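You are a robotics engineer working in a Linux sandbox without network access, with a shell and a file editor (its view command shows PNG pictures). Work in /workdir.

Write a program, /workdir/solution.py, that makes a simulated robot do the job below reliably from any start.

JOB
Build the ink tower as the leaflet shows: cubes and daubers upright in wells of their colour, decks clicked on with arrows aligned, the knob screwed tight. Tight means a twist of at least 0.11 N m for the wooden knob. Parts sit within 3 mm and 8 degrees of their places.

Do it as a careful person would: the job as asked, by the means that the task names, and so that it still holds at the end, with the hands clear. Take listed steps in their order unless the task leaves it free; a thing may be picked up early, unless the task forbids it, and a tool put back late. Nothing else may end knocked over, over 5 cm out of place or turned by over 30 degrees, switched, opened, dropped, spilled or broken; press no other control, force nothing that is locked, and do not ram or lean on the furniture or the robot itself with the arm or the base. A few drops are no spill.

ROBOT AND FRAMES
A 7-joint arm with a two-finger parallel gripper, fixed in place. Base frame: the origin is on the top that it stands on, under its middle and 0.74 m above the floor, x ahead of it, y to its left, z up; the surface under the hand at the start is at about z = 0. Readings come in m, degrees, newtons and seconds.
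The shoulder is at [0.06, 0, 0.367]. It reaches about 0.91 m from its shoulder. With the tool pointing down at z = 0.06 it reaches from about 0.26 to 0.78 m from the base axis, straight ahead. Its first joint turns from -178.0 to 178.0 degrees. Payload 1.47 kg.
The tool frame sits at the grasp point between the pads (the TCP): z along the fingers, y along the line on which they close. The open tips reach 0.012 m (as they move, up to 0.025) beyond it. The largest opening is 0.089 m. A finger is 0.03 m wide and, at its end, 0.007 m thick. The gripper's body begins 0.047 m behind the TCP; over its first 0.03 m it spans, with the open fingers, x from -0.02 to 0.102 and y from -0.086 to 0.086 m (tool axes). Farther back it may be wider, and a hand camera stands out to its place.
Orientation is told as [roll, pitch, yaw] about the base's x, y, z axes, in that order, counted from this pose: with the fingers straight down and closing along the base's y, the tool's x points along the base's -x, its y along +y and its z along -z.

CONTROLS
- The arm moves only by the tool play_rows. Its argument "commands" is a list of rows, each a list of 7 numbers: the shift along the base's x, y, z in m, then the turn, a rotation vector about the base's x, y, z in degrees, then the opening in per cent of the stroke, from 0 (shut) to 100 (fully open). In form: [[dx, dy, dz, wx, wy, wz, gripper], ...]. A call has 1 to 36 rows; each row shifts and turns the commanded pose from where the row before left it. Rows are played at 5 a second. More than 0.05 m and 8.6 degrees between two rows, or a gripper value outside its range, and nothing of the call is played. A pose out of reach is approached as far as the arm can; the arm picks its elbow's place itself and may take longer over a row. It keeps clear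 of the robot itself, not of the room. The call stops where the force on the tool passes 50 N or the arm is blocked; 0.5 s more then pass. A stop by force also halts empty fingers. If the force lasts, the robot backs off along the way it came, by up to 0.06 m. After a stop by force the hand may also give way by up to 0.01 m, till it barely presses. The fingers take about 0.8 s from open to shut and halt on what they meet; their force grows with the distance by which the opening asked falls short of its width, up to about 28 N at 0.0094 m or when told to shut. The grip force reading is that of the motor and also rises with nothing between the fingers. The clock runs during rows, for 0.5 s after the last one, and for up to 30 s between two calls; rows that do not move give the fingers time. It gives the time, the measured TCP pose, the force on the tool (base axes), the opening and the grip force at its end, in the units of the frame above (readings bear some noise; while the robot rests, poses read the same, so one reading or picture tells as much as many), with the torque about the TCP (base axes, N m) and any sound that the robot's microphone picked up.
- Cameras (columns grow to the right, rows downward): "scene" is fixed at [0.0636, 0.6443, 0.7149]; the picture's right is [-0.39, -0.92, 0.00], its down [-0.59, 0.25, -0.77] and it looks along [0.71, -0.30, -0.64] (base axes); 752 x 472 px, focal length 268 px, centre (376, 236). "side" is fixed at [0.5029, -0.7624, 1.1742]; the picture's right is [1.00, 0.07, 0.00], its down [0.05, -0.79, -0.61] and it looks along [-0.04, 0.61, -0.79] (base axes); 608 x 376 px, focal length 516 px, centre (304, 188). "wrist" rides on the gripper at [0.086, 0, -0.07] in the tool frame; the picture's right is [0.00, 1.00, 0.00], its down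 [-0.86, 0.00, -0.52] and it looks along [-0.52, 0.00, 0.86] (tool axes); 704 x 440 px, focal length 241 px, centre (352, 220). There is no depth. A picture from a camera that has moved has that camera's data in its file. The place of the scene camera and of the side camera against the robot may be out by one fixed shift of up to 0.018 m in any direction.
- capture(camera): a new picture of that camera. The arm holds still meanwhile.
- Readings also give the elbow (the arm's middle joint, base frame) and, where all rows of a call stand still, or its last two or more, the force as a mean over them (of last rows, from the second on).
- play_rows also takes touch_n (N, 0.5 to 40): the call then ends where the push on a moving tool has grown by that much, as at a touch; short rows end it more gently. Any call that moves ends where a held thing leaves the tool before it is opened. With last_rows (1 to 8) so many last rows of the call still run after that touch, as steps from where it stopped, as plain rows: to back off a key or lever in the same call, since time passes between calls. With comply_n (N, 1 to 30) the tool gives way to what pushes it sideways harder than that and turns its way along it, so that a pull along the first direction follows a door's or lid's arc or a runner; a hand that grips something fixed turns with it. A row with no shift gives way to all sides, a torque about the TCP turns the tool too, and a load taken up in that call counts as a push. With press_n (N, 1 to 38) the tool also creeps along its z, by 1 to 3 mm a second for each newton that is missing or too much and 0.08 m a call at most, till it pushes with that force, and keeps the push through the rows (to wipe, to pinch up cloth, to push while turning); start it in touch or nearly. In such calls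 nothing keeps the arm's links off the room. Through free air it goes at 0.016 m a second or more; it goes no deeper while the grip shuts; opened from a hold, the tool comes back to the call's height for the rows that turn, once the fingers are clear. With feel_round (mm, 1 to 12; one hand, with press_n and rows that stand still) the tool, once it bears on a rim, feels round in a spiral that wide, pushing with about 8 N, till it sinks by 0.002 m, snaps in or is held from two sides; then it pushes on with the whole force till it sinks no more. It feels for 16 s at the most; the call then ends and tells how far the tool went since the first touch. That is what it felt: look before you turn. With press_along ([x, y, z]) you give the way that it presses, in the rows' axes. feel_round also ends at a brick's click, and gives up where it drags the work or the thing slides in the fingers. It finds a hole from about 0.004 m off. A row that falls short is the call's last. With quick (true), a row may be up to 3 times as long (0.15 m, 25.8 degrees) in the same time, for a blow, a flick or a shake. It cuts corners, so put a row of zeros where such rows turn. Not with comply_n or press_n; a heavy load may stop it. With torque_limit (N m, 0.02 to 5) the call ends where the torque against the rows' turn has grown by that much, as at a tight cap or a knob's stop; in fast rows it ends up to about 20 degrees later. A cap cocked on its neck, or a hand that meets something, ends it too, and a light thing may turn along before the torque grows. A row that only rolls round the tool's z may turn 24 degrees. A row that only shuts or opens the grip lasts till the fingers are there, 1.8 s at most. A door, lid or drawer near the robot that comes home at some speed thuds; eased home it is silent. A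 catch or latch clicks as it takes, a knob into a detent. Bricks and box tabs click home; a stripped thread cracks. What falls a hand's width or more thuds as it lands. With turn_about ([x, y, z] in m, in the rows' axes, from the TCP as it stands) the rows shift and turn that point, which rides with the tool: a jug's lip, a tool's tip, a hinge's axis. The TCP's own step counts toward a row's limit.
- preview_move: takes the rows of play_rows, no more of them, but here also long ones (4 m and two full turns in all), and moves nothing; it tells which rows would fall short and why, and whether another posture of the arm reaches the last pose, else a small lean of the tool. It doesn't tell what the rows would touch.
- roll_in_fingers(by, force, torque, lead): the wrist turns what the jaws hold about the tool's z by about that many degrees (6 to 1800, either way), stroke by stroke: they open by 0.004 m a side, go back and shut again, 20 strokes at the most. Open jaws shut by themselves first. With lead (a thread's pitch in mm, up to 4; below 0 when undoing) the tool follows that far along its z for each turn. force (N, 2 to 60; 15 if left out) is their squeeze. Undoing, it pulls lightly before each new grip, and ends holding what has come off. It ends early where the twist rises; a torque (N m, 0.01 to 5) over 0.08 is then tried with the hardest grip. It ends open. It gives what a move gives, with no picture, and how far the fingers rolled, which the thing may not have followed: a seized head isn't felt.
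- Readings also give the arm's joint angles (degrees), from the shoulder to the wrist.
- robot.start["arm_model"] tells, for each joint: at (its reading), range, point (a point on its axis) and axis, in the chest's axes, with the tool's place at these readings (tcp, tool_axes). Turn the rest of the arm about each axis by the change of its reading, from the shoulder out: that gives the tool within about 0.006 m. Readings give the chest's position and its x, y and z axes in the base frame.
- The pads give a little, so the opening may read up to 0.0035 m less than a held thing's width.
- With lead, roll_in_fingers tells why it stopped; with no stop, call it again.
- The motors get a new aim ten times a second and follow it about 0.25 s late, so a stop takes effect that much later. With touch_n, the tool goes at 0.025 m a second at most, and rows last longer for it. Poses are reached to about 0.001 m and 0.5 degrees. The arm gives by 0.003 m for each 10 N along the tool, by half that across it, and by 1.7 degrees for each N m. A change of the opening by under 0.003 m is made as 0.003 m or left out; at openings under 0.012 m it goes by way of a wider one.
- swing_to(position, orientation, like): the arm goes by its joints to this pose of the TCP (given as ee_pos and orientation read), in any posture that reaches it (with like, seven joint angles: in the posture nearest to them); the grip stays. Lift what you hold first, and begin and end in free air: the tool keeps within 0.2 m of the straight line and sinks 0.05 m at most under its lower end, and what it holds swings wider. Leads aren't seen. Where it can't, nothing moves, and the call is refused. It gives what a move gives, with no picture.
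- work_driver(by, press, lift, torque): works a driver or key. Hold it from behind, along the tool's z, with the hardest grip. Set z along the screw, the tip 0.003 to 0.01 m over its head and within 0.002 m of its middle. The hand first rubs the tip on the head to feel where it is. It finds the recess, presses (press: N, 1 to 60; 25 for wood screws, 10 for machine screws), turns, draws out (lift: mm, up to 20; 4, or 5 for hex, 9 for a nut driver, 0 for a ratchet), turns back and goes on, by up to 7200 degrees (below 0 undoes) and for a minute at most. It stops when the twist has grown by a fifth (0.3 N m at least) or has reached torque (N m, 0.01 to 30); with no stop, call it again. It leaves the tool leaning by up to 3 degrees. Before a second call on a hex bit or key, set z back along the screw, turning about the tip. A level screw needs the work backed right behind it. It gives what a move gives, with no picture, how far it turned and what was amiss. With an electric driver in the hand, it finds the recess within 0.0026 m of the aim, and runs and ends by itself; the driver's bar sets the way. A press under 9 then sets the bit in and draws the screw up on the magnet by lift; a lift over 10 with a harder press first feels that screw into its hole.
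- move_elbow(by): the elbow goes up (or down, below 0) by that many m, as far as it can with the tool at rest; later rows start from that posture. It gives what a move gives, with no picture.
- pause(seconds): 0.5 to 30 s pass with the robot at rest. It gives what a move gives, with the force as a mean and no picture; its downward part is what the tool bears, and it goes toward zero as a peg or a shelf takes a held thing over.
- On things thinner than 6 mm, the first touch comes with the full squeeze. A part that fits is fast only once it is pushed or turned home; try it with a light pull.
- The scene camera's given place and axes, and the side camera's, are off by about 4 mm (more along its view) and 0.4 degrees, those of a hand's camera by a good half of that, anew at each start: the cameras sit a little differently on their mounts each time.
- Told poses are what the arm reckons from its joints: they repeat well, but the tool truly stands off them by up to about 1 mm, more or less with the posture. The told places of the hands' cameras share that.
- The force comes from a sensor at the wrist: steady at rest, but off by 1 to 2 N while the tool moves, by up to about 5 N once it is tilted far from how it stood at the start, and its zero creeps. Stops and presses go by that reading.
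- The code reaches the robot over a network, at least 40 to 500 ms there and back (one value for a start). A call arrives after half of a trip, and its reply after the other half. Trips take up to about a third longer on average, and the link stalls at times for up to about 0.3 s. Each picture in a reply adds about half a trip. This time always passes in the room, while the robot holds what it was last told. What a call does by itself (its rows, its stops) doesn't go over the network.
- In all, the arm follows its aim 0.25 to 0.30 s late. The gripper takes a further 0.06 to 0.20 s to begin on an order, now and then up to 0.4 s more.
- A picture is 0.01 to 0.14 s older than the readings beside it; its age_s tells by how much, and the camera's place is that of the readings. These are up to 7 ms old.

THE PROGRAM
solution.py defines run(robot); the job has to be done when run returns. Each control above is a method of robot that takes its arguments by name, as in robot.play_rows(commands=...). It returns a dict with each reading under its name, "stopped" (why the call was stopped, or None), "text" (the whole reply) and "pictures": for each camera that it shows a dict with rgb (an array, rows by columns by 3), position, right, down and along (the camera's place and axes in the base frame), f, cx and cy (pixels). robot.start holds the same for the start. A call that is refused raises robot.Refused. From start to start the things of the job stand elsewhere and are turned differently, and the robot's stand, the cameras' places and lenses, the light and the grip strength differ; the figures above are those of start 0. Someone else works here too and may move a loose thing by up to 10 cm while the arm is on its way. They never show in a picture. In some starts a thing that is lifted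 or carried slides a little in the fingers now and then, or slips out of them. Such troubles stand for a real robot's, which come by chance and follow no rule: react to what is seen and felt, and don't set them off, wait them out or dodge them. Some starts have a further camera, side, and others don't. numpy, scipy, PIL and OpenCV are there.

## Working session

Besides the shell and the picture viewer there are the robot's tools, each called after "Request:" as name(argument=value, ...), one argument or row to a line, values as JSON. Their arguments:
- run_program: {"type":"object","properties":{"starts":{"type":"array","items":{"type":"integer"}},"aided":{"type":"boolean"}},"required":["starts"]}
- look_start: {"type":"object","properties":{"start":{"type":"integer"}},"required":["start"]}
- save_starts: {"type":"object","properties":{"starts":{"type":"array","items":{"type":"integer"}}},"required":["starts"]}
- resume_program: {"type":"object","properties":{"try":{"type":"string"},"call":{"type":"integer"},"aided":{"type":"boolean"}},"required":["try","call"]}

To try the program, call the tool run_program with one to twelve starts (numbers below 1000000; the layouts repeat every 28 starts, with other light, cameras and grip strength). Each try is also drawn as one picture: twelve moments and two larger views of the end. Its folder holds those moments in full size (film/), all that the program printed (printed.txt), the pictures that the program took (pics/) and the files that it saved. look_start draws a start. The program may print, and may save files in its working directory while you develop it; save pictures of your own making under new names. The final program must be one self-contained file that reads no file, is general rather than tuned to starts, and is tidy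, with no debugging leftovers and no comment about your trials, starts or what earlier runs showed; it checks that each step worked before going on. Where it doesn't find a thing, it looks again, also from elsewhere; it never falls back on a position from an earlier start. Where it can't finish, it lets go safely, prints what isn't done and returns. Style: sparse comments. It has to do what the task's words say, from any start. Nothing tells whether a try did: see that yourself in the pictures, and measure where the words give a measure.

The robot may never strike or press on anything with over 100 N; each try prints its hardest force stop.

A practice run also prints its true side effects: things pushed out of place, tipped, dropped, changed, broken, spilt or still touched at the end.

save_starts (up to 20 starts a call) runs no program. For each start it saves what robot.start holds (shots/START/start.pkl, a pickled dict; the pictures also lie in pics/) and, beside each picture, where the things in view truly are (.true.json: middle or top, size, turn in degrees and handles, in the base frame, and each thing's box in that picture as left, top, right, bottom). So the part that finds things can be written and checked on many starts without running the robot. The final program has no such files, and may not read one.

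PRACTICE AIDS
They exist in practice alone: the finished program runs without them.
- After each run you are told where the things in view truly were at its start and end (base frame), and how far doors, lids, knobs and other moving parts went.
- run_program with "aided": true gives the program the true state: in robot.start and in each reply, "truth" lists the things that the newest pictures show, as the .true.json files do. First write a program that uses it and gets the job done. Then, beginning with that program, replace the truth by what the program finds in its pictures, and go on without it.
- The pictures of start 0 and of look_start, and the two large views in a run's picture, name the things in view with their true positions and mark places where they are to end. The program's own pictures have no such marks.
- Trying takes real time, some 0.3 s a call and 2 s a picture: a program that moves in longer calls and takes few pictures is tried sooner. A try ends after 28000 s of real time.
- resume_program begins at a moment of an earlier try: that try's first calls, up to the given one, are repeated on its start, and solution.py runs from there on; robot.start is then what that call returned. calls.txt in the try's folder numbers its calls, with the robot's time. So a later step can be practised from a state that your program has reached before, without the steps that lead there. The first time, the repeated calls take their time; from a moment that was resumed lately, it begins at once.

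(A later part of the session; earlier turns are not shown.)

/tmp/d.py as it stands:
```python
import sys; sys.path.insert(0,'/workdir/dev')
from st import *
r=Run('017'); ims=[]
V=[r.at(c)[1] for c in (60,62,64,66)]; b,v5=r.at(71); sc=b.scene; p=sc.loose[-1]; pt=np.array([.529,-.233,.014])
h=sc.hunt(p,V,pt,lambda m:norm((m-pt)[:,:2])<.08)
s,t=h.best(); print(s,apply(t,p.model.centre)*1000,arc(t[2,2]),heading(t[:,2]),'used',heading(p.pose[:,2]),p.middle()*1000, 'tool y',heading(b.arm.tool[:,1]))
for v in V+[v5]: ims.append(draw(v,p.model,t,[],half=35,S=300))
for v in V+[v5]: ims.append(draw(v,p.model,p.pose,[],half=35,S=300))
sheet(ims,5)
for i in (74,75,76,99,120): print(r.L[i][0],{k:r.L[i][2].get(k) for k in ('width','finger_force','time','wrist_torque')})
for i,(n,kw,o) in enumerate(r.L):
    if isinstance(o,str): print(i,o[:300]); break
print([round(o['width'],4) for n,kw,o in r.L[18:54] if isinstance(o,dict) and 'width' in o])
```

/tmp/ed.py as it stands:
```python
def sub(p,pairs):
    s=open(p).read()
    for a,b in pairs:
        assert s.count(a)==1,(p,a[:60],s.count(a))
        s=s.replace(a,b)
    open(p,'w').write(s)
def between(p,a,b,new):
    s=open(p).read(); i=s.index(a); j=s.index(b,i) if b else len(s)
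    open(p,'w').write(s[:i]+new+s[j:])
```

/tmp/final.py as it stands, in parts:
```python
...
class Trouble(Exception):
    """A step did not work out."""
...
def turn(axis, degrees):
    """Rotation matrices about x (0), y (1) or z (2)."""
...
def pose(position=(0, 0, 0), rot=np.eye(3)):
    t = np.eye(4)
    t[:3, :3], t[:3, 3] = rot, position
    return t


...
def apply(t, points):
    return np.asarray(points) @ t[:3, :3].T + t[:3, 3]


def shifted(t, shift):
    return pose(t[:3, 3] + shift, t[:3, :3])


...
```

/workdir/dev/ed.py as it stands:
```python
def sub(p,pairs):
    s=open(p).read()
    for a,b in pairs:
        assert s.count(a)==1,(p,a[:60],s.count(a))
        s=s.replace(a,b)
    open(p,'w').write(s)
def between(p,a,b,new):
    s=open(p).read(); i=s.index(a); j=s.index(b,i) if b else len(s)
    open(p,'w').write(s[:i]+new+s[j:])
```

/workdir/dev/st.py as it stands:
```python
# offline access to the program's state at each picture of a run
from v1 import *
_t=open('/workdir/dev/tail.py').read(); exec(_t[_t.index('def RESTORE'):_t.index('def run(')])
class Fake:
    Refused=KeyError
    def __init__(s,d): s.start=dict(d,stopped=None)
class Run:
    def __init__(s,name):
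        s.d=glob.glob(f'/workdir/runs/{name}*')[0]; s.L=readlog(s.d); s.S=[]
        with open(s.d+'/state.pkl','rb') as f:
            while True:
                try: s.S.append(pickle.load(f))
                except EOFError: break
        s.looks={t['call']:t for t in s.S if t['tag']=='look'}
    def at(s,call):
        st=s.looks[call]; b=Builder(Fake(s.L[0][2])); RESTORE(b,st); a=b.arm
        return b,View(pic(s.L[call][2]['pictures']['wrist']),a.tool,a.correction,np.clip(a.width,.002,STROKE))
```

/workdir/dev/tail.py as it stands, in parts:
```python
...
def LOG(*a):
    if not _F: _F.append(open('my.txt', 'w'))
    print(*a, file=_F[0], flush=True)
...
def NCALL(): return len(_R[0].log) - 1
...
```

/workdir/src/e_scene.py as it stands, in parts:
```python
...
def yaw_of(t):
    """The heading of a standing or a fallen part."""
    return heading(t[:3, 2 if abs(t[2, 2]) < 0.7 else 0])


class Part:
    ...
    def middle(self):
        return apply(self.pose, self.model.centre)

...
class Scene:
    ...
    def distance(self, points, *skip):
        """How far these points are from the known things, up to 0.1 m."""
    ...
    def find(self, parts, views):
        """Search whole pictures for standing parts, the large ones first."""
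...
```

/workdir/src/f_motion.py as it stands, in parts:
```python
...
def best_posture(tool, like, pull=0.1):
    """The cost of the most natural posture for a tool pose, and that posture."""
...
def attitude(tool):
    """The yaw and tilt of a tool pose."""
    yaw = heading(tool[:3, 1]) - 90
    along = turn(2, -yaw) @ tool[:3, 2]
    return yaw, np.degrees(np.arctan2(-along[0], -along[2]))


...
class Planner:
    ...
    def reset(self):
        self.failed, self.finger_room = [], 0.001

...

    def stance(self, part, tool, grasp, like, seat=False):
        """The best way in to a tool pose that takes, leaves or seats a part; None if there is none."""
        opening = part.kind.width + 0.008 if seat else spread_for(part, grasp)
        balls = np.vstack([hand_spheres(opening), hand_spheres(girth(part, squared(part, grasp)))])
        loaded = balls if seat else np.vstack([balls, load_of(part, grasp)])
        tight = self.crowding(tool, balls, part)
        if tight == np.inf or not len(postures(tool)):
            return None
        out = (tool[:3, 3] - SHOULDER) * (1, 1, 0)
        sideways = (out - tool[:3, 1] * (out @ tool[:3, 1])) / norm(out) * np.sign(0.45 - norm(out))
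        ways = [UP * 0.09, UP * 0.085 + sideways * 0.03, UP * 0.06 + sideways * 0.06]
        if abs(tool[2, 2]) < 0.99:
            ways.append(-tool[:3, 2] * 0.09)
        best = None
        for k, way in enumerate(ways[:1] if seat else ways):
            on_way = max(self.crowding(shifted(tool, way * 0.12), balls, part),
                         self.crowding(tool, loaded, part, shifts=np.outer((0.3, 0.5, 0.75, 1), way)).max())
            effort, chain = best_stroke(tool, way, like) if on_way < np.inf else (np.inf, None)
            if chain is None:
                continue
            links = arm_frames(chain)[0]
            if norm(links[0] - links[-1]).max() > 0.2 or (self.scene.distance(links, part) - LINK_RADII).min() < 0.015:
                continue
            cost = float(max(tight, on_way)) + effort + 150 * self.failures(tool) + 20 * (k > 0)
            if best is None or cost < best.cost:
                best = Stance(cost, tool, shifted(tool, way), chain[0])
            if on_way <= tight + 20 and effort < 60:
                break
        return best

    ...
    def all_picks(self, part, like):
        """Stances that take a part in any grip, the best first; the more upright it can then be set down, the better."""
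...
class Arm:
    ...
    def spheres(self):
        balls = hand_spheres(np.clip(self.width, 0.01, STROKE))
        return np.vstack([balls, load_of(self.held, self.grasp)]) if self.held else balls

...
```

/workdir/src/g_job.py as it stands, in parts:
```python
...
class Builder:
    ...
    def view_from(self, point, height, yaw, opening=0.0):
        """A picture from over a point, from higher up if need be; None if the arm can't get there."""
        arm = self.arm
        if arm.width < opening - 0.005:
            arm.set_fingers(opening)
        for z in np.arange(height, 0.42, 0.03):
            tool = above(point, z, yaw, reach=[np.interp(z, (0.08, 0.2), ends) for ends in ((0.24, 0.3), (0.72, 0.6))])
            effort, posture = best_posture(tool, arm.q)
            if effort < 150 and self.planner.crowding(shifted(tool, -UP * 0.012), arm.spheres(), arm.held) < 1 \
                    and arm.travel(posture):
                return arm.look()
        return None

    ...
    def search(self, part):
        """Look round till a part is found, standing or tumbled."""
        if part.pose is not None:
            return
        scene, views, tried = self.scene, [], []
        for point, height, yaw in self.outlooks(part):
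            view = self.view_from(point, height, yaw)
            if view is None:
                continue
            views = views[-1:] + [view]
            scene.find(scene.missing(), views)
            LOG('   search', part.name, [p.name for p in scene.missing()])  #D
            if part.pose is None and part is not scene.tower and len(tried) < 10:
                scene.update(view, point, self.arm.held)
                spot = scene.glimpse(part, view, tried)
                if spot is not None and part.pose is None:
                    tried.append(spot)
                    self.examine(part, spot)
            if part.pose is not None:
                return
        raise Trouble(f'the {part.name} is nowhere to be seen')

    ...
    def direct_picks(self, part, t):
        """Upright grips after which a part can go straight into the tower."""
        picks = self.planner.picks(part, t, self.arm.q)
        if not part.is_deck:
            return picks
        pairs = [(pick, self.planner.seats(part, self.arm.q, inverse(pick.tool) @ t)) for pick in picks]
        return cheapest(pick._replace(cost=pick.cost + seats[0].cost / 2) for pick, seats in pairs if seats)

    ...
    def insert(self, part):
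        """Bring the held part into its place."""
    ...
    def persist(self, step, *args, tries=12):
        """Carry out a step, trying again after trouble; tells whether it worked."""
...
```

View /workdir/runs/036_start355/film.png

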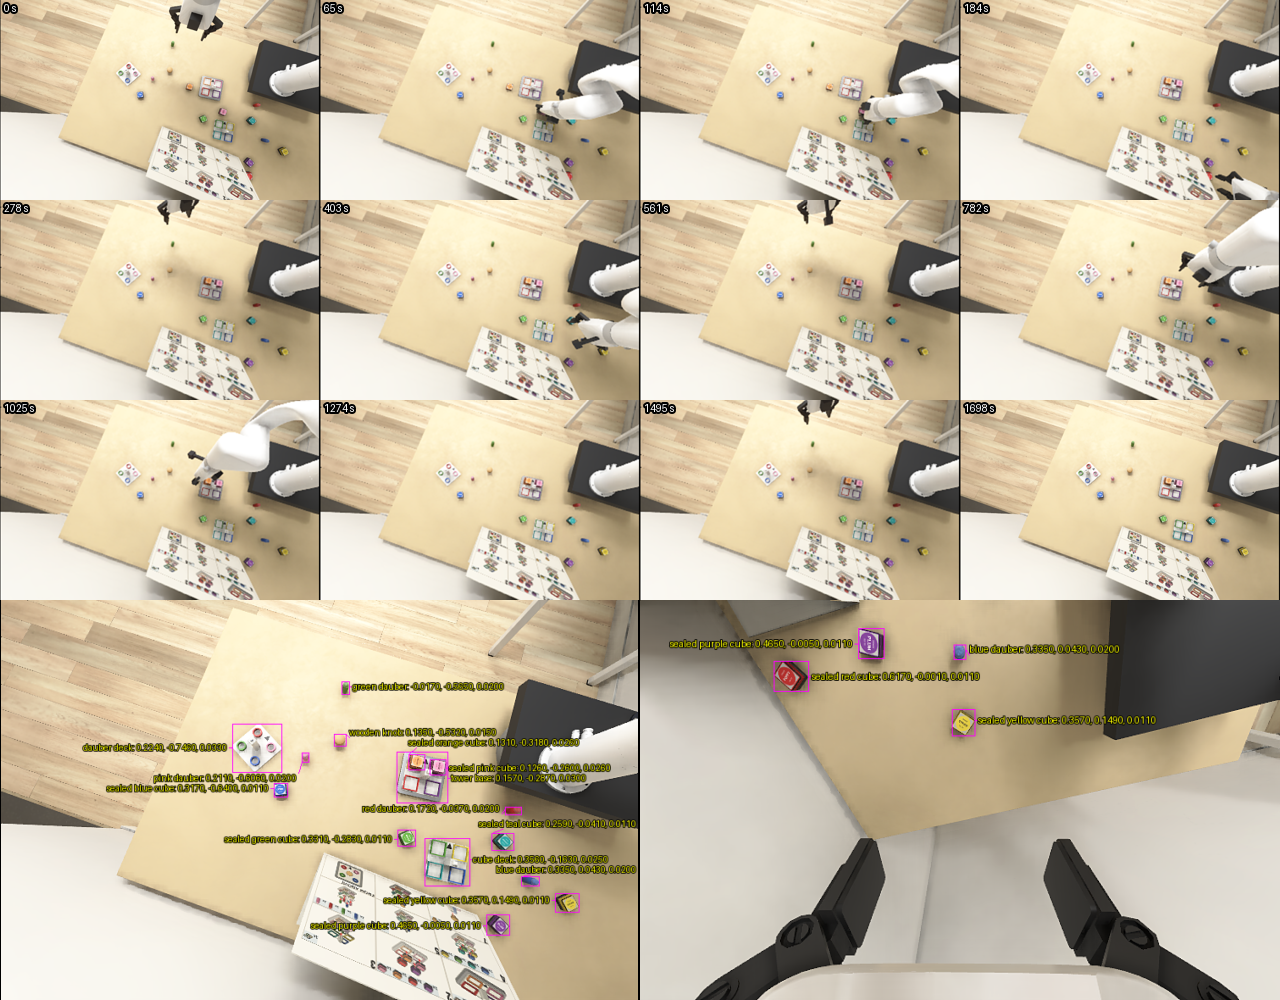

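```bash
cd /workdir && grep -n -A22 "def backdrop_model" src/c_models.py; cat src/d_vision.py | sed -n 235,373p
```

```text
146:def backdrop_model():
147-    """The leaflet and the wall behind it: x leads back from the leaflet's foot, y is up."""
148-    return Model([Solid(np.array([(0, 0), (200, 0), (200, 270), (140, 270)]), -212, 212, 'white', sharp=False),
149-                  Solid(rectangle(150, 500, (350, 500)), -1000, 1000, 'white', sharp=False)])
150-
151-
152-def stand_model():
153-    return Model([Solid(rectangle(178, 175, (-42, 47)), 66, 100, 'black', sharp=False),
154-                  Solid(circle(112), 0, 66, 'black', sharp=False),
155-                  Solid(circle(62, (60, 0)), 100, 400, 'white', sharp=False)])
156-
157-
158-def hand_model(opening):
159-    """What the gripper hides from its camera, in the tool frame."""
160-    tip, half = tip_reach(opening) / MM, opening / MM / 2
161-    solids = [Solid(rectangle(26, 70), -120, -41, 'black')]
162-    for s in (-1, 1):
163-        solids += [Solid(rectangle(17.5, 6.5, (0, s * (half + 6.5))), tip - 45, tip + 2, 'black'),
164-                   Solid(rectangle(20, 24, (0, s * (half + 25))), tip - 80, tip - 33, 'black')]
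165-    return Model(solids)
166-
167-
        spread = np.maximum(np.r_[np.multiply(spread[:3], MM), np.radians(spread[3:])], 1e-7)
        pivot = pose(apply(guess, model.centre), axes)
        t, v, share = guess, np.zeros(6), 0.0
        for reach in reaches:
            local, normal, step = self.outline(model, t, others)
            if len(local) < 10:
                return t, 0.0
            target, found = self.find_edges(apply(t, local), normal, step, reach)
            for _ in range(4):
                points = apply(t, local)
                error, slope = self.residuals(points, normal, target)
                jac = np.c_[slope @ axes, np.cross(points - apply(t, model.centre), slope) @ axes]
                weight = found / (1 + (error / (0.3 * reach)) ** 2)
                v += np.linalg.solve(jac.T * weight @ jac + np.diag(spread ** -2.0),
                                     jac.T @ (weight * error) - v / spread ** 2)
                t = pivot @ twist(v) @ inverse(pivot) @ guess
            share = np.mean(found & (abs(error) < 0.9))
        return t, share


def calibrate(views, model, sightings):
    """The hand camera's offset from its told pose, from where each of several views shows the tower base."""
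    offset, drift, t = np.zeros(6), np.zeros((len(views), 3)), sightings[-1]
    spread = np.r_[0.003, 0.003, 0.006, np.radians([0.4] * 3), 1, 1, 1, [0.0002] * drift.size]
    outlines = [view.outline(model, seen, []) for view, seen in zip(views, sightings)]
    targets = [view.find_edges(apply(seen, local), normal, step, 3)
               for view, seen, (local, normal, step) in zip(views, sightings, outlines)]
    for reach in (30, 8, 4, 3, 2, 1.5, 1.5):
        rows, errors = [], []
        for k, view in enumerate(views):
            view.camera = shifted(view.told @ twist(offset), drift[k])
            local, normal, step = outlines[k] if reach > 4 else view.outline(model, t, [])
            if len(local) < 10:
                continue
            points = apply(t, local)
            target, found = targets[k] if reach > 4 else view.find_edges(points, normal, step, reach)
            error, slope = view.residuals(points, normal, target)
            axes, eye = view.camera[:3, :3], view.camera[:3, 3]
            jac = np.zeros((len(points), len(spread)))
            jac[:, :9] = np.c_[-slope @ axes, -np.cross(points - eye, slope) @ axes,
                               slope[:, :2], np.cross(points - t[:3, 3], slope)[:, 2]]
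            jac[:, 9 + 3 * k:12 + 3 * k] = -slope
            weight = found / np.sqrt(1 + (error / (0.4 * reach)) ** 2)
            rows.append(jac * weight[:, None])
            errors.append(error * weight)
        rows.append(np.diag(1 / spread))
        errors.append(-np.r_[offset, 0, 0, 0, drift.ravel()] / spread)
        v = np.linalg.lstsq(np.vstack(rows), np.concatenate(errors), rcond=None)[0]
        offset, drift = offset + v[:6], drift + v[9:].reshape(-1, 3)
        t = pose(t[:3, 3] + (v[6], v[7], 0), turn(2, np.degrees(v[8])) @ t[:3, :3])
    return twist(offset), t


class Evidence:
    """Where a picture shows a part's colours rather than the known things."""

    def __init__(self, view, colours, bodies, unknown, point):
        self.view = view
        grid = np.stack(np.meshgrid(*(np.arange(n) * 2 + 1.0 for n in view.size // 2)), -1)
        depth, known, _, owner = (a.reshape(grid.shape[:2] + a.shape[1:]) for a in view.cast(bodies + unknown, grid.reshape(-1, 2)))
        spot = np.clip(view.project(point)[0], 0, view.size - 1)
        known = np.where(owner[..., None] < 0, sample(view.table, grid), view.lit(known, spot)[0])
        colours, table = view.lit(colours, spot)
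        depth = np.minimum(depth, view.camera[2, 3] / np.maximum(-view.rays(grid)[..., 2], 0.2))
        usable = cv2.erode(np.float32((owner < len(bodies)) & (depth < 0.6)), np.ones((3, 3)), borderValue=0)
        self.depth, known, usable = (a.repeat(2, 0).repeat(2, 1) for a in (depth, known, usable))
        seen = features(blur(view.rgb, 0.6))

        def misfit(rgb):
            looks = rgb, 0.78 * rgb, 0.6 * rgb, np.maximum(rgb, 0.4 * table)
            return np.min([((seen - features(look)) ** 2).sum(-1) for look in looks], 0)

        other = np.min([misfit(np.roll(known, step, (0, 1))) for step in ((0, 0), (0, 2), (0, -2), (2, 0), (-2, 0))], 0)
        own = np.array([misfit(colour) for colour in colours])
        self.gain = (other - own) / (other + own + 0.04 ** 2) * usable

    def rate(self, rot, position, points, normal, area, colour):
        """For each pose of a surface, how much of the picture it explains, and how much it covers."""
        view = self.view
        back = np.float32(rot.transpose(0, 2, 1) @ view.camera[:3, :3])
        at = points @ back + np.float32((position - view.camera[:3, 3]) @ view.camera[:3, :3])[:, None]
        depth = np.maximum(at[..., 2], 0.02)
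        col, row = (np.clip(at[..., k] / depth * view.f + view.centre[k], 0, view.size[k] - 1).astype(int) for k in (0, 1))
        size = np.maximum(-np.einsum('nki,nki->nk', at, normal @ back), 0) * area / np.einsum('nki,nki->nk', at, at) ** 1.5
        size *= depth < self.depth[row, col] + 0.002
        return np.array([(self.gain[colour, row, col] * size).sum(1), size.sum(1)])

    def hints(self, colour, count, rng):
        """Points just in front of the known things, where the picture shows this colour."""
        weight = np.maximum(blur(self.gain[colour], 1.2), 0.01).astype(float).ravel() ** 4
        row, col = np.divmod(rng.choice(len(weight), count, p=weight / weight.sum()), self.view.size[0])
        depth = self.depth[row, col] - rng.uniform(0.005, 0.04, count)
        return self.view.camera[:3, 3] + self.view.rays(np.c_[col, row] + 0.5) * depth[:, None]


class Hunt:
    """A search of some pictures for a part in any pose; it also tries a given guess."""

    def __init__(self, part, views, bodies, unknown, point, allowed, guess):
        self.part, self.allowed, self.guess = part, allowed, guess
        self.rng = np.random.default_rng(int(views[0].rgb[0].sum()))
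        points, normal, area, colour = part.model.skin(self.rng)
        colours, colour = np.unique(colour, axis=0, return_inverse=True)
        self.skin = [np.float32(a) for a in (points - part.model.centre, normal, area)] + [colour.ravel()]
        self.evidence = [Evidence(view, colours, bodies, unknown, point) for view in views]
        self.hints = np.vstack([e.hints(norm(chroma(colours)).argmax(), 4000 // len(views), self.rng) for e in self.evidence])

    def rate(self, rot, middle, detail):
        skin = [a[:detail] for a in self.skin]
        gain, size = sum(e.rate(rot, middle, *skin) for e in self.evidence)
        sunk = np.maximum(-(rot[:, 2] @ skin[0].T).min(1) - middle[:, 2] - 0.001, 0)
        possible = self.allowed(middle) & (arc(rot[:, 2, 2]) < max(self.part.kind.rests) + 50)
        return np.where(possible, gain - size * sunk / 0.02, -np.inf)

    def best(self, flat=False):
        """The best rating and its pose, flat on the table or anywhere: many poses climb at random, ever fewer are kept."""
        rng, model = self.rng, self.part.model
        constrain = self.part.laid if flat else lambda rot, middle: (rot, middle)
        quarter_turns = Rotation.create_group('O').as_matrix()
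        rot = Rotation.random(len(self.hints), random_state=rng).as_matrix()
        middle = self.hints + rng.normal(0, 0.3 * model.radius, self.hints.shape)
        rot[::2] = self.part.laid(rot[::2], middle[::2])[0]
        rot[0], middle[0] = self.guess[:3, :3], apply(self.guess, model.centre)
        rot, middle = constrain(rot, middle)
        score = self.rate(rot, middle, 150)
        for keep, turned, detail, rounds, step in ((300, 0, 150, 30, 0.25), (40, 4, 400, 40, 0.12),
                                                   (16, 1, 900, 50, 0.08), (4, 0, None, 60, 0.03)):
            order = np.argsort(-score)
            rot, middle = constrain(np.vstack([rot[order[:keep]], *(r @ quarter_turns for r in rot[order[:turned]])]),
                                    middle[np.r_[order[:keep], order[:turned].repeat(len(quarter_turns))]])
            score = self.rate(rot, middle, detail)
            for _ in range(rounds):
                leap = rng.normal(0, step, (2, len(rot), 3)) * rng.uniform(0, 1, (2, len(rot), 1))
                new_rot, new_middle = constrain(rot @ Rotation.from_rotvec(2 * leap[0]).as_matrix(), middle + model.radius * leap[1])
                new_score = self.rate(new_rot, new_middle, detail)
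                better = new_score > score
                rot[better], middle[better], score[better] = new_rot[better], new_middle[better], new_score[better]
        k = score.argmax()
        return score[k], pose(middle[k], rot[k]) @ pose(-model.centre)
```

```bash
cd /workdir && cat dev/v1.py | head -30; cat dev/dl.py; cat dev/far.py | head -40; cat dev/moved2.py | head -40
```

```text
from dl import *; core(globals())
base=deck_model(['pink','orange','red','purple'],15,51,59)
def toolof(o): return pose(o['ee_pos'],Rotation.from_euler('xyz',o['orientation'],degrees=True).as_matrix()@DOWN)
M={'tower base':base,'cube deck':deck_model(['yellow','green','teal','blue'],5,41,49),'dauber deck':deck_model(['pink','red','green','blue'],5,56,66,True),'wooden knob':knob_model()}
for i in INKS: M[i+' cube']=cube_model(i)
for i in ('pink','red','green','blue'): M[i+' dauber']=dauber_model(i)
def tp(t): return pose((*t['centre'][:2],0),turn(2,t['yaw']))
if __name__=='__main__':
  ims=[]
  for s in (0,10):
    L=readlog(f'../runs/005_start{s}'); T=truth(s); V=[]; t0=time.time()
    for n,kw,o in L:
        if 'ee_pos' in o: last=o
        if n=='capture': V.append(View(pic(o['pictures']['wrist']),tool=toolof(last)))
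    print(time.time()-t0); t0=time.time()
    for sub in (V[5:],V[6:],V[4:],V[5:8]):
        C,t=calibrate(sub,base,tp(T['tower base']))
        print(s,C[:3,3]*1000,Rotation.from_matrix(C[:3,:3]).as_rotvec(degrees=True),t[:3,3]*1000,heading(t[:3,0]),T['tower base']['centre'],time.time()-t0)
    C,t=calibrate(V[5:],base,tp(T['tower base']))
    for v in V: v.camera=v.told@C
    for n,m in M.items():
        out=[]
        for v in V[4:]:
            g=tp(T[n])
            if v.sees(m,g)<.9 or norm(v.camera[:3,3]-g[:3,3])>.3: continue
            t,sh=v.fit(m,g,(9,9,9,0,0,20)); out.append('%s %.1f (%.2f)'%((t[:3,3]-g[:3,3])*1000,wrap(heading(t[:3,0])-T[n]['yaw']),sh))
            if len(out)==1 and s==10 or n=='tower base' and len(out)==2: ims.append(draw(v,m,t,half=m.radius*1500,S=400))
        if out: print(n,' | '.join(out))
  sheet(ims,4)
import sys,pickle,glob,json,time,os,re
sys.path.insert(0,'/workdir')
import numpy as np,cv2
np.set_printoptions(precision=2,suppress=True,linewidth=170)
def core(g):
    g.setdefault('LOG',lambda *a:None); g.setdefault('NCALL',lambda:0)
    src=''.join(open(f).read() for f in sorted(glob.glob('/workdir/src/*.py')))
    open('/tmp/core_%d.py'%os.getpid(),'w').write(src); exec(compile(src,'/tmp/core_%d.py'%os.getpid(),'exec'),g)
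def readlog(d):
    out=[]
    with open(d+'/log.pkl','rb') as f:
        while True:
            try: out.append(pickle.load(f))
            except EOFError: break
    files={}
    for f in sorted(glob.glob(d+'/pics/*.png'),key=lambda f:int(os.path.basename(f).split('_')[0])): files.setdefault(f[:-4].split('_')[-1],[]).append(f)
    for n,kw,o in out:
        if isinstance(o,dict):
            for k,p in o['pictures'].items():
                p['file']=files[k].pop(0) if files.get(k) else None
    return out
def pic(p):
    return p if p['rgb'] is not None else dict(p,rgb=cv2.imread(p['file'])[...,::-1])
def truth(s):
    th={}
    for f in glob.glob(f'/workdir/shots/{s%28}/pics/*.true.json')+glob.glob(f'/workdir/shots/{s%28+28}/pics/*.true.json'):
        for t in json.load(open(f))['things']: th[t['name'].replace('sealed ','')]=t
    return th
def draw(view,model,t,others=(),half=80,S=480,col=(255,0,255)):
    c=view.project(t[:3,:3]@model.centre+t[:3,3])[0]; k=S/(2*half)
    im=cv2.warpAffine(view.rgb[...,::-1].astype('u1'),np.array([[k,0,(half-c[0]+.5)*k-.5],[0,k,(half-c[1]+.5)*k-.5]]),(S,S),flags=cv2.INTER_CUBIC)
    l,n,s=view.outline(model,t,others); u=(view.project(l@t[:3,:3].T+t[:3,3])[0]-c+half)*k
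    for a in u.astype(int): cv2.circle(im,(int(a[0]),int(a[1])),1,col,-1)
    return im
def sheet(t,nc,out='/workdir/m.png'):
    t=list(t)
    while len(t)%nc: t.append(t[0]*0)
    cv2.imwrite(out,np.vstack([np.hstack(t[i:i+nc]) for i in range(0,len(t),nc)]))
from st import *
R=Run('032_start320'); call=max(R.looks); b,v=R.at(call); sc=b.scene
allp={p.name:p for p in sc.loose}
for name in ('teal cube','red dauber','knob','cube deck'):
  for yaw in (0,45):
    p=allp[name]; sc.loose=[p]; p.tumbled=False; sc.tower.pose=pose((0.35,0.2,0)); sc.backdrop=[]
    row=[]
    for r in (0.76,0.8,0.83,0.86,0.88,0.9,0.92):
        p.pose=pose((0.06+r,0,0),turn(2,yaw))
        k=Planner(sc).all_picks(p,b.arm.q)
        row.append('%4.0f/%3.0f'%(k[0].cost,attitude(k[0].tool)[1]) if k else '    -   ')
    print(name.ljust(12),yaw,' '.join(row),flush=True)
from v1 import *
tot=0; near=0
def edge(p): return box_distance(np.r_[p[:2],0.08],(-0.22,-0.128,-1),(0.136,0.222,1))
for d in sorted(glob.glob('/workdir/runs/0[23]*')):
    if not os.path.exists(d+'/state.pkl'): continue
    if 'calibrated' not in open(d+'/my.txt').read(): continue
    S=[]
    with open(d+'/state.pkl','rb') as f:
        while True:
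            try: S.append(pickle.load(f))
            except EOFError: break
    tot+=1; last={}; touched=set(); first=None
    for s in S:
        if s['held']: touched.add(s['held'])
        if first is None and s['tag']=='install': first=[edge(p[0][:3,3]) for n,p in s['poses'].items() if p[0] is not None]
        for n,(p,ls) in s['poses'].items():
            if p is None: continue
            if n in last and n not in touched and norm((p-last[n])[:2,3])>0.012:
                print(d.split('/')[-1],n.ljust(14),s['call'],last[n][:2,3].round(3),p[:2,3].round(3),'%.0f mm'%(1000*norm((p-last[n])[:2,3])),'dyaw %.0f'%wrap(yaw_of(p)-yaw_of(last[n])),'edge %.0f -> %.0f'%(1000*edge(last[n][:3,3]),1000*edge(p[:3,3])),'r %.2f'%norm(p[:2,3]-SHOULDER[:2]))
            last[n]=p
    if first: near+=sum(e<0.105 for e in first)
print(tot,near/tot)
```

```bash
cd /workdir/dev && export OMP_NUM_THREADS=1 OPENBLAS_NUM_THREADS=1 && cat > y8.py <<'E'
from st import *
R=Run('036_start355'); call=[c for c in sorted(R.looks) if c>93][0]; b,v=R.at(call); sc=b.scene
p=sc.loose[0]; print(p.name, sc.backdrop[0][1].round(3))
p.tumbled=False; sc.find([p],[v]); print('find', p.pose if p.pose is None else (p.pose[:3,3]*1000,yaw_of(p.pose)))
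if p.pose is None: p.pose=pose((.617,-.001,0),turn(2,20))
print('wall dist',sc.distance(p.middle()[None],p))
t0=time.time(); k=b.planner.all_picks(p,b.arm.q); print([(round(s.cost),np.round(attitude(s.tool)).tolist()) for s in k[:8]],time.time()-t0)
print([(round(s.cost),np.round(attitude(s.tool)).tolist()) for s in b.direct_picks(p,p.pose)])
for x in (0.56,0.58,0.6,0.61,0.62,0.63):
    row=[]
    for yaw in (0,15,30,45,60,75):
        p.pose=pose((x,0.02,0),turn(2,yaw)); k=b.planner.all_picks(p,b.arm.q)
        row.append('%4.0f/%3.0f'%(k[0].cost,attitude(k[0].tool)[1]) if k else '    -   ')
    print(x,' '.join(row),flush=True)
cv2.imwrite('/workdir/m.png',v.rgb[...,::-1])
E
timeout 560 python y8.py; timeout 300 python moved2.py | awk '$0~/[5-9][0-9] mm|1[0-9][0-9] mm/' | cut -c1-130 | tail -40
```

```text
red cube [[ 1.    0.   -0.04  0.45]
 [-0.04  0.   -1.   -0.27]
 [ 0.    1.    0.    0.  ]
 [ 0.    0.    0.    1.  ]]
find (array([616.23,  -0.86,  -0.  ]), np.float64(25.65490198049291))
wall dist [0.04]
[(189, [-49.0, -33.0]), (198, [-49.0, -25.0]), (207, [-34.0, -25.0]), (233, [-34.0, -15.0]), (272, [-49.0, -15.0]), (316, [-244.0, 47.0]), (323, [-64.0, -40.0]), (338, [-244.0, 40.0])] 1.168912410736084
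[]
0.56    7/ -0    6/ -0    4/ -0    3/ -0    5/ -0    8/ -0
0.58   14/ -0    6/ -0    5/ -0    4/ -0    5/ -0   11/ -0
0.6   76/-15  107/-15   77/-15   44/-15   44/-15   41/-15
0.61   74/-15  135/-15  118/-15   62/-15   43/-15   40/-15
0.62   71/-15  132/-15  151/-15  113/-15   76/-15   50/-15
0.63   99/-25  162/-15  201/-25  155/-25  106/-25  122/-25
020_start60 tower base     31 [ 0.15 -0.22] [ 0.15 -0.27] 53 mm dyaw -0 edge 90 -> 142 r 0.28
020_start61 blue cube      236 [ 0.06 -0.64] [ 0.09 -0.57] 80 mm dyaw -95 edge 514 -> 440 r 0.57
021_start65 pink dauber    49 [ 0.11 -0.45] [ 0.17 -0.43] 59 mm dyaw -0 edge 320 -> 307 r 0.45
021_start65 pink dauber    53 [ 0.18 -0.43] [ 0.11 -0.45] 70 mm dyaw -0 edge 309 -> 321 r 0.45
021_start69 cube deck      25 [0.39 0.43] [0.42 0.49] 62 mm dyaw 3 edge 335 -> 391 r 0.61
022_start101 pink cube      41 [0.46 0.02] [0.53 0.04] 72 mm dyaw 5 edge 326 -> 397 r 0.47
022_start102 red cube       89 [0.21 0.07] [0.23 0.14] 71 mm dyaw 83 edge 73 -> 97 r 0.22
022_start105 pink cube      42 [ 0.24 -0.27] [ 0.24 -0.2 ] 74 mm dyaw -92 edge 179 -> 122 r 0.27
023_start109 orange cube    65 [ 0.45 -0.23] [ 0.39 -0.2 ] 63 mm dyaw 175 edge 330 -> 268 r 0.39
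024_start68 tower base     15 [0.36 0.11] [0.28 0.1 ] 79 mm dyaw 2 edge 226 -> 148 r 0.25
024_start72 orange cube    64 [ 0.32 -0.43] [ 0.37 -0.35] 98 mm dyaw 5 edge 358 -> 328 r 0.47
024_start72 tower base     497 [ 0.22 -0.23] [ 0.29 -0.26] 79 mm dyaw -0 edge 129 -> 202 r 0.35
029_start200 tower base     31 [ 0.15 -0.22] [ 0.15 -0.27] 53 mm dyaw 0 edge 91 -> 142 r 0.28
029_start216 dauber deck    277 [ 0.39 -0.33] [ 0.35 -0.42] 93 mm dyaw -2 edge 330 -> 362 r 0.51
030_start274 pink cube      43 [ 0.37 -0.02] [ 0.42 -0.1 ] 98 mm dyaw 90 edge 238 -> 284 r 0.37
030_start289 cube deck      141 [ 0.24 -0.2 ] [ 0.28 -0.15] 55 mm dyaw 2 edge 131 -> 142 r 0.27
030_start290 tower base     50 [0.28 0.  ] [ 0.34 -0.  ] 55 mm dyaw -0 edge 149 -> 204 r 0.28
031_start293 purple cube    118 [0.13 0.23] [0.15 0.33] 101 mm dyaw 180 edge 7 -> 105 r 0.34
031_start299 knob           384 [ 0.14 -0.53] [ 0.15 -0.62] 88 mm dyaw 70 edge 406 -> 493 r 0.63
031_start300 red cube       82 [0.8 0.3] [0.8  0.25] 55 mm dyaw -179 edge 672 -> 668 r 0.78
031_start300 red cube       108 [0.8  0.25] [0.65 0.19] 167 mm dyaw -46 edge 668 -> 511 r 0.62
031_start301 orange cube    61 [ 0.29 -0.48] [ 0.38 -0.51] 93 mm dyaw 92 edge 381 -> 450 r 0.60
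032_start302 orange cube    63 [ 0.15 -0.33] [ 0.15 -0.26] 72 mm dyaw 90 edge 204 -> 133 r 0.28
032_start304 orange cube    77 [ 0.41 -0.52] [ 0.48 -0.54] 74 mm dyaw -5 edge 476 -> 538 r 0.69
032_start305 yellow cube    156 [0.24 0.04] [0.24 0.1 ] 62 mm dyaw 93 edge 102 -> 104 r 0.21
032_start312 tower base     32 [ 0.15 -0.22] [ 0.15 -0.27] 53 mm dyaw 0 edge 91 -> 143 r 0.28
032_start316 tower base     15 [ 0.32 -0.25] [ 0.35 -0.3 ] 61 mm dyaw 1 edge 221 -> 275 r 0.42
032_start318 tower base     31 [0.28 0.01] [ 0.34 -0.  ] 55 mm dyaw -0 edge 149 -> 204 r 0.28
032_start320 cube deck      129 [0.13 0.29] [0.12 0.21] 76 mm dyaw 4 edge 67 -> -8 r 0.22
032_start346 tower base     49 [0.29 0.  ] [0.34 0.  ] 54 mm dyaw 0 edge 150 -> 204 r 0.28
032_start346 yellow cube    201 [0.27 0.54] [0.24 0.49] 56 mm dyaw 1 edge 345 -> 289 r 0.52
036_start350 cube deck      118 [ 0.4 -0.1] [ 0.4  -0.16] 60 mm dyaw -1 edge 262 -> 264 r 0.37
036_start351 red cube       83 [0.39 0.73] [0.33 0.77] 66 mm dyaw 172 edge 571 -> 578 r 0.81
036_start357 red cube       84 [ 0.31 -0.23] [ 0.35 -0.18] 56 mm dyaw -87 edge 203 -> 221 r 0.34
036_start368 tower base     31 [ 0.15 -0.22] [ 0.15 -0.27] 53 mm dyaw -0 edge 90 -> 142 r 0.28
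036_start368 pink cube      54 [ 0.41 -0.23] [ 0.37 -0.17] 67 mm dyaw -5 edge 291 -> 241 r 0.36
036_start368 yellow cube    180 [0.21 0.09] [ 0.36 -0.23] 352 mm dyaw 53 edge 79 -> 249 r 0.38[ WARN:0@28.982] global loadsave.cpp:1063 imwrite_ Unsupported depth image for selected encoder is fallbacked to CV_8U.
```

View /workdir/m.png

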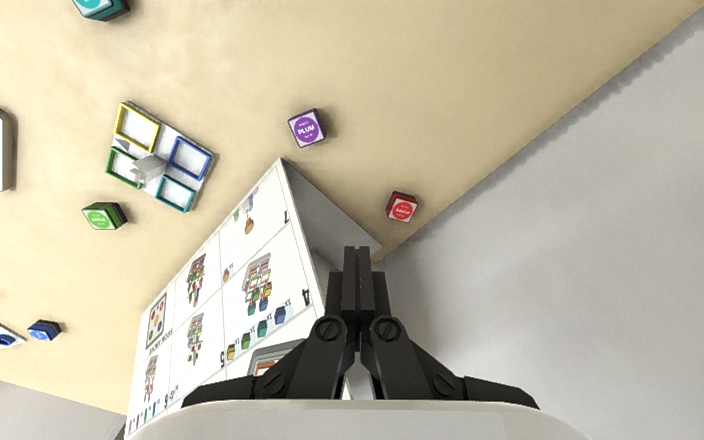

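```bash
cd /workdir && python - <<'E'
import sys; sys.path.insert(0,'/workdir/dev')
from ed import *
sub('src/f_motion.py',[
("    def stance(self, part,",'''    def off_backdrop(self, tool, balls):
        """A tool pose, shifted over the table as little as keeps the hand off the leaflet and the wall."""
        steps = np.arange(-4, 5) * 0.03
        shifts = np.array(sorted(((x, y, 0) for x in steps for y in steps), key=np.linalg.norm))
        points = apply(tool, balls[:, :3]) + shifts[:, None]
        gap = (self.scene.distance(points, self.scene.tower, *self.scene.loose) - balls[:, 3]).min(1)
        return shifted(tool, shifts[np.argmax(gap > 0.03)])

    def stance(self, part,'''),
])
sub('src/g_job.py',[
("            effort, posture = best_posture(tool, arm.q)\n","            tool = self.planner.off_backdrop(tool, arm.spheres())\n            effort, posture = best_posture(tool, arm.q)\n"),
('"""A picture from over a point, from higher up if need be;','"""A picture from over a point, from farther off if need be;'),
("        raise Trouble(f'the {part.name} is nowhere to be seen')","        # It has not shown lying anywhere, so the next search also takes it for standing.\n        part.tumbled = False\n        raise Trouble(f'the {part.name} is nowhere to be seen')"),
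])
E
grep -n "" runs/036_start355/my.txt | sed -n 95,96p; cat > /tmp/body.py <<'E'
def BODY(b):
    for _ in range(2):
        part = b.scene.loose[0]; b.planner.reset(); LOG('==', part.name, 'call', NCALL())
        print(part.name, b.persist(b.install, part, tries=4))
E
dev/resume.sh 036_start355 82 /tmp/body.py; sed -n '80,84p' runs/036_start355/calls.txt
```

```text
95:== red cube call 82 time 170.2
96:   pick red cube cost 129 [-70.  -0.] [ 0.  0. 90.] 
/workdir/runs/036_start355 install None 14
2263 solution.py
80 168.2 s play_rows
81 170.2 s play_rows
82 170.3 s capture
83 174.2 s swing_to
84 176.3 s swing_to
```

Request:
resume_program(
  try="036_start355",
  call=82,
)

```text
start 355: the program ran to its end; ended at 327 s after 86 calls; force stops 0; side effects: none; picture: runs/037_start355/film.png
truly, at the start (base frame, m): tower base middle [0.157, -0.287, 0.03], turned -85.0 degrees; sealed pink cube middle [0.263, -0.195, 0.011], turned 175.0 degrees; sealed orange cube middle [0.189, -0.401, 0.011], turned -88.0 degrees; sealed red cube middle [0.528, 0.005, 0.011], turned -159.0 degrees; sealed purple cube middle [0.465, -0.005, 0.011], turned 62.0 degrees; sealed yellow cube middle [0.357, 0.149, 0.011], turned 132.0 degrees; sealed green cube middle [0.331, -0.283, 0.011], turned 42.0 degrees; sealed teal cube middle [0.259, -0.041, 0.011], turned -120.0 degrees; sealed blue cube middle [0.317, -0.64, 0.011], turned 116.0 degrees; pink dauber middle [0.211, -0.606, 0.02], turned -131.0 degrees; red dauber middle [0.172, -0.037, 0.02], turned 132.0 degrees; green dauber middle [-0.017, -0.565, 0.02], turned -69.0 degrees; blue dauber middle [0.335, 0.043, 0.02], turned -9.0 degrees; cube deck middle [0.356, -0.163, 0.025], turned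 -84.0 degrees; dauber deck middle [0.224, -0.746, 0.033], turned -119.0 degrees; wooden knob middle [0.135, -0.532, 0.015], turned -34.0 degrees
truly, at the end (base frame, m): tower base middle [0.157, -0.287, 0.03], turned -85.0 degrees; sealed pink cube middle [0.126, -0.26, 0.026], turned 5.0 degrees; sealed orange cube middle [0.131, -0.318, 0.026], turned 5.0 degrees; sealed red cube middle [0.189, -0.313, 0.026], turned 96.0 degrees; sealed purple cube middle [0.184, -0.256, 0.026], turned 96.0 degrees; sealed yellow cube middle [0.357, 0.149, 0.011], turned 132.0 degrees; sealed green cube middle [0.331, -0.283, 0.011], turned 42.0 degrees; sealed teal cube middle [0.259, -0.041, 0.011], turned -120.0 degrees; sealed blue cube middle [0.317, -0.64, 0.011], turned 116.0 degrees; pink dauber middle [0.211, -0.606, 0.02], turned -131.0 degrees; red dauber middle [0.172, -0.037, 0.02], turned 132.0 degrees; green dauber middle [-0.017, -0.565, 0.02], turned -69.0 degrees; blue dauber middle [0.335, 0.043, 0.02], turned -9.0 degrees; cube deck middle [0.356, -0.163, 0.025], turned -84.0 degrees; dauber deck middle [0.224, -0.746, 0.033], turned -119.0 degrees; wooden knob middle [0.135, -0.532, 0.015], turned -34.0 degrees
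Trouble: the fingers did not get a proper hold of the red cube
red cube True
purple cube True
```

```bash
cd /workdir && cut -c1-170 runs/037_start355/my.txt | head -70
```

```text
== red cube call 0
   pick red cube cost 129 [-70.  -0.] [ 0.  0. 90.] 
      swing [532.81   8.08 293.05] [-70.  -0.] [   1.    3.   -0.  120.    0.   58. -109.] dq 5 173.9  
      swing [532.81   8.08 173.05] [-70.  -0.] [   1.   14.    0.  127.   -0.   39. -109.] dq 1 176.0  
      swing [532.81   8.08 123.05] [-70.  -0.] [   1.   21.    0.  128.   -0.   31. -109.] dq 1 177.1  
      play [532.6   7.6 123.1] [-0.21 -0.48  0.05] 0.0707 [0.1, 0.0, -0.4]   
   seen [-5.16 -3.17  0.  ]
   pick red cube cost 46 [-69. -15.] [ 0.  0. 90.] aside
      swing [525.67  10.13 121.29] [-69. -15.] [  4.  19.  -0. 132. -32.  28. -78.] dq 1 181.4  
   seen [ 0.   -0.41  0.  ]
      play [526.    9.6 104.2] [ 0.32 -0.12  0.91] 0.0461 [0.8, 0.0, 0.6]   
      play [526.2   9.6  31.9] [ 0.52 -0.12  0.61] 0.0461 [1.1, 0.4, 0.8] {'touch_n': 7}  
      play [526.2   9.7  32. ] [ 0.52 -0.02  0.71] 0.0 [0.9, 0.2, 0.7]   
!! TROUBLE the fingers did not get a proper hold of the red cube call 11
      play [523.1  18.1 100.3] [ 0.58 -0.12  0.2 ] 0.0 [0.7, 0.5, 0.5] {'touch_n': 8}  
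      swing [527.65   4.5  220.  ] [-47.   0.] [   1.    8.   -0.  126.    0.   46. -132.] dq 2 194.2  
   search red cube ['red cube']
      glimpse red cube [610.2    1.95  19.14] 0.0037 0.89
      play [527.8   4.3 220.5] [ 0.15 -0.2   0.5 ] 0.0887 [0.1, 0.0, -0.5]   
      swing [553.33  61.58  89.06] [-48.   0.] [   7.   29.    0.  122.   -0.   29. -125.] dq 2 198.5  
      swing [554.08  61.62 139.59] [-48.  -0.] [   6.   22.    2.  122.   -1.   36. -124.] dq 1 200.1  
      swing [518.87  59.84  89.06] [-136.    0.] [  7.  25.  -0. 130.   0.  25. -37.] dq 0 202.8  
      swing [518.43  59.74 139.82] [-136.   -0.] [  7.  17.   0. 130.  -0.  33. -37.] dq 0 204.3  
      swing [519.07  64.27  89.06] [-224.    0.] [  8.  25.   0. 130.  -0.  26.  52.] dq 1 207.0  
      swing [519.63  64.   339.31] [-224.   -0.] [  8.  -1.  -0. 117.  -0.  65.  52.] dq 0 209.2  
      swing [523.54  62.13  89.06] [48.  0.] [  8.  25.  -0. 129.   0.  26. 139.] dq 1 211.8  
      hunt red cube 4 flat 0.0472 0 free 0.0481 2 False [616.54  -0.82  10.47] like 0.95
   pick red cube cost 278 [-244.   54.] [ 0.  0. 90.] aside
      play [523.8  62.2  89.5] [0.26 0.07 0.44] 0.0461 [0.3, 0.5, -0.3]   
      swing [524.02  62.28 149.65] [48.  0.] [  9.  16.  -1. 129.   1.  35. 139.] dq 1 222.9  
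      swing [609.88  12.63 118.58] [-244.   54.] [ 18.  37.  -0. 113. -77.  55. 143.] dq 1 225.5  
   seen [-0.5   0.07  0.  ]
      play [609.6  12.2 101.1] [ 0.17 -0.52  0.52] 0.0461 [2.8, 0.4, 2.8]   
      play [609.7  12.4  29. ] [ 0.27 -0.32  0.42] 0.0461 [2.7, 0.3, 2.3] {'touch_n': 7}  
      play [609.7  12.4  29.2] [ 0.27 -0.32  0.62] 0.032 [2.7, 0.2, 2.7]   
      play [610.   12.6  41.2] [ 0.57 -0.12  0.62] 0.032 [2.9, 0.4, 2.4] {'touch_n': 6}  
      play [609.1  12.8 118.8] [-0.33  0.08  0.22] 0.032 [3.1, 0.5, 2.7]   
   set down [0.43 0.11 0.03] [60. 54.] lean 0
      swing [427.32 112.69 118.97] [60. 54.] [ 31.  41.  -0. 102. -23.  87. 163.] dq 2 239.1  
      play [427.9 112.9  29.2] [0. 0. 0.] 0.032 [1.3, 0.3, 1.2] {'touch_n': 3} stopped in row 32: the force on the tool changed by as much as was ask 
   rested [0.58 0.21 0.23]
      play [427.1 112.9  29.2] [-0.22  0.21  0.  ] 0.0461 [1.1, 0.3, 0.7]   
      play [427.2 112.3 119.2] [-0.12 -0.39  0.  ] 0.0461 [1.6, 0.0, 0.2]   
   pick red cube cost 17 [60. -0.] [ 0.  0. 90.] 
      swing [427.05 112.08 169.06] [60. 30.] [ 26.  17.   0. 124. -18.  66. 157.] dq 2 251.7  
      swing [420.6  100.28 123.05] [60. -0.] [ 16.   7.   0. 149.  -0.  24. 136.] dq 2 253.4  
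      play [421.2 100.3 123.5] [0.6  0.02 0.45] 0.0707 [0.2, 0.2, -0.2]   
   seen [-0.77 -0.2   0.  ]
      play [419.5 100.  105.5] [-0.32 -0.08  0.45] 0.0461 [-0.2, 0.1, -0.5]   
      play [419.9  99.8  33.4] [ 0.08 -0.28  0.35] 0.0461 [0.1, 0.5, -0.5] {'touch_n': 7}  
      play [419.6  99.7  33.4] [-0.22 -0.38  0.35] 0.032 [-0.1, 0.3, -0.3]   
   gripped [-0.55  0.18 -0.7 ] share 0.99
      play [419.8  99.5  44.8] [-0.02 -0.58 -0.25] 0.032 [-0.5, 0.2, -0.6] {'touch_n': 6}  
      play [420.1  99.7 123.4] [ 0.28 -0.38  0.35] 0.032 [-0.2, 0.2, -0.3]   
   seat cost 84
      swing [ 188.67 -312.67  138.42] [ 5. -0.] [-68.  -1.  -0. 156.  -0.  25. 107.] dq 23 269.2  
   in hand [-0.07  0.03  0.02] share 0.97 0.032
   tower [ 0.08 -0.38  0.02] z 0.39 yaw 0.04 share 0.97
      play [ 187.6 -313.3  119.8] [-0.44 -0.02  0.71] 0.032 [-0.3, 0.5, -0.1]   
      play [ 188.2 -313.5   62.7] [ 0.16 -0.22 -0.39] 0.032 [0.2, 0.1, -0.4] {'touch_n': 5}  
   in hand [-0.09  0.03  0.03] share 0.89 0.032
   tower [-0.07  0.28 -0.15] z 0.23 yaw -0.05 share 0.82
      play [ 187.9 -312.8   56.8] [ 0.21  0.23 -0.29] 0.032 [0.1, 0.1, -0.5]   
   aligned [-0.04  0.23  8.87]
      play [ 188.2 -313.1   48.6] [0. 0. 0.] 0.032 [-0.2, 0.0, -0.1] {'touch_n': 4} stopped in row 6: the force on the tool changed by as much as was aske 
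   touched [ 0.26 -0.07  0.67] tool frame [-0.25 -0.09]
      play [ 188.1 -313.    48.6] [0.41 0.03 0.  ] 0.04 [-0.2, 0.2, -0.5]   
      play [ 187.8 -313.2  133. ] [ 0.11 -0.17 -0.6 ] 0.04 [-0.1, 0.3, -0.8]   
   tower [ 0.07 -0.08  0.15] z 0.39 yaw -0.03 share 0.95
   verify [ 0.23 -0.01  0.  ] yaw 0.4 score 0.94 share 0.69
```

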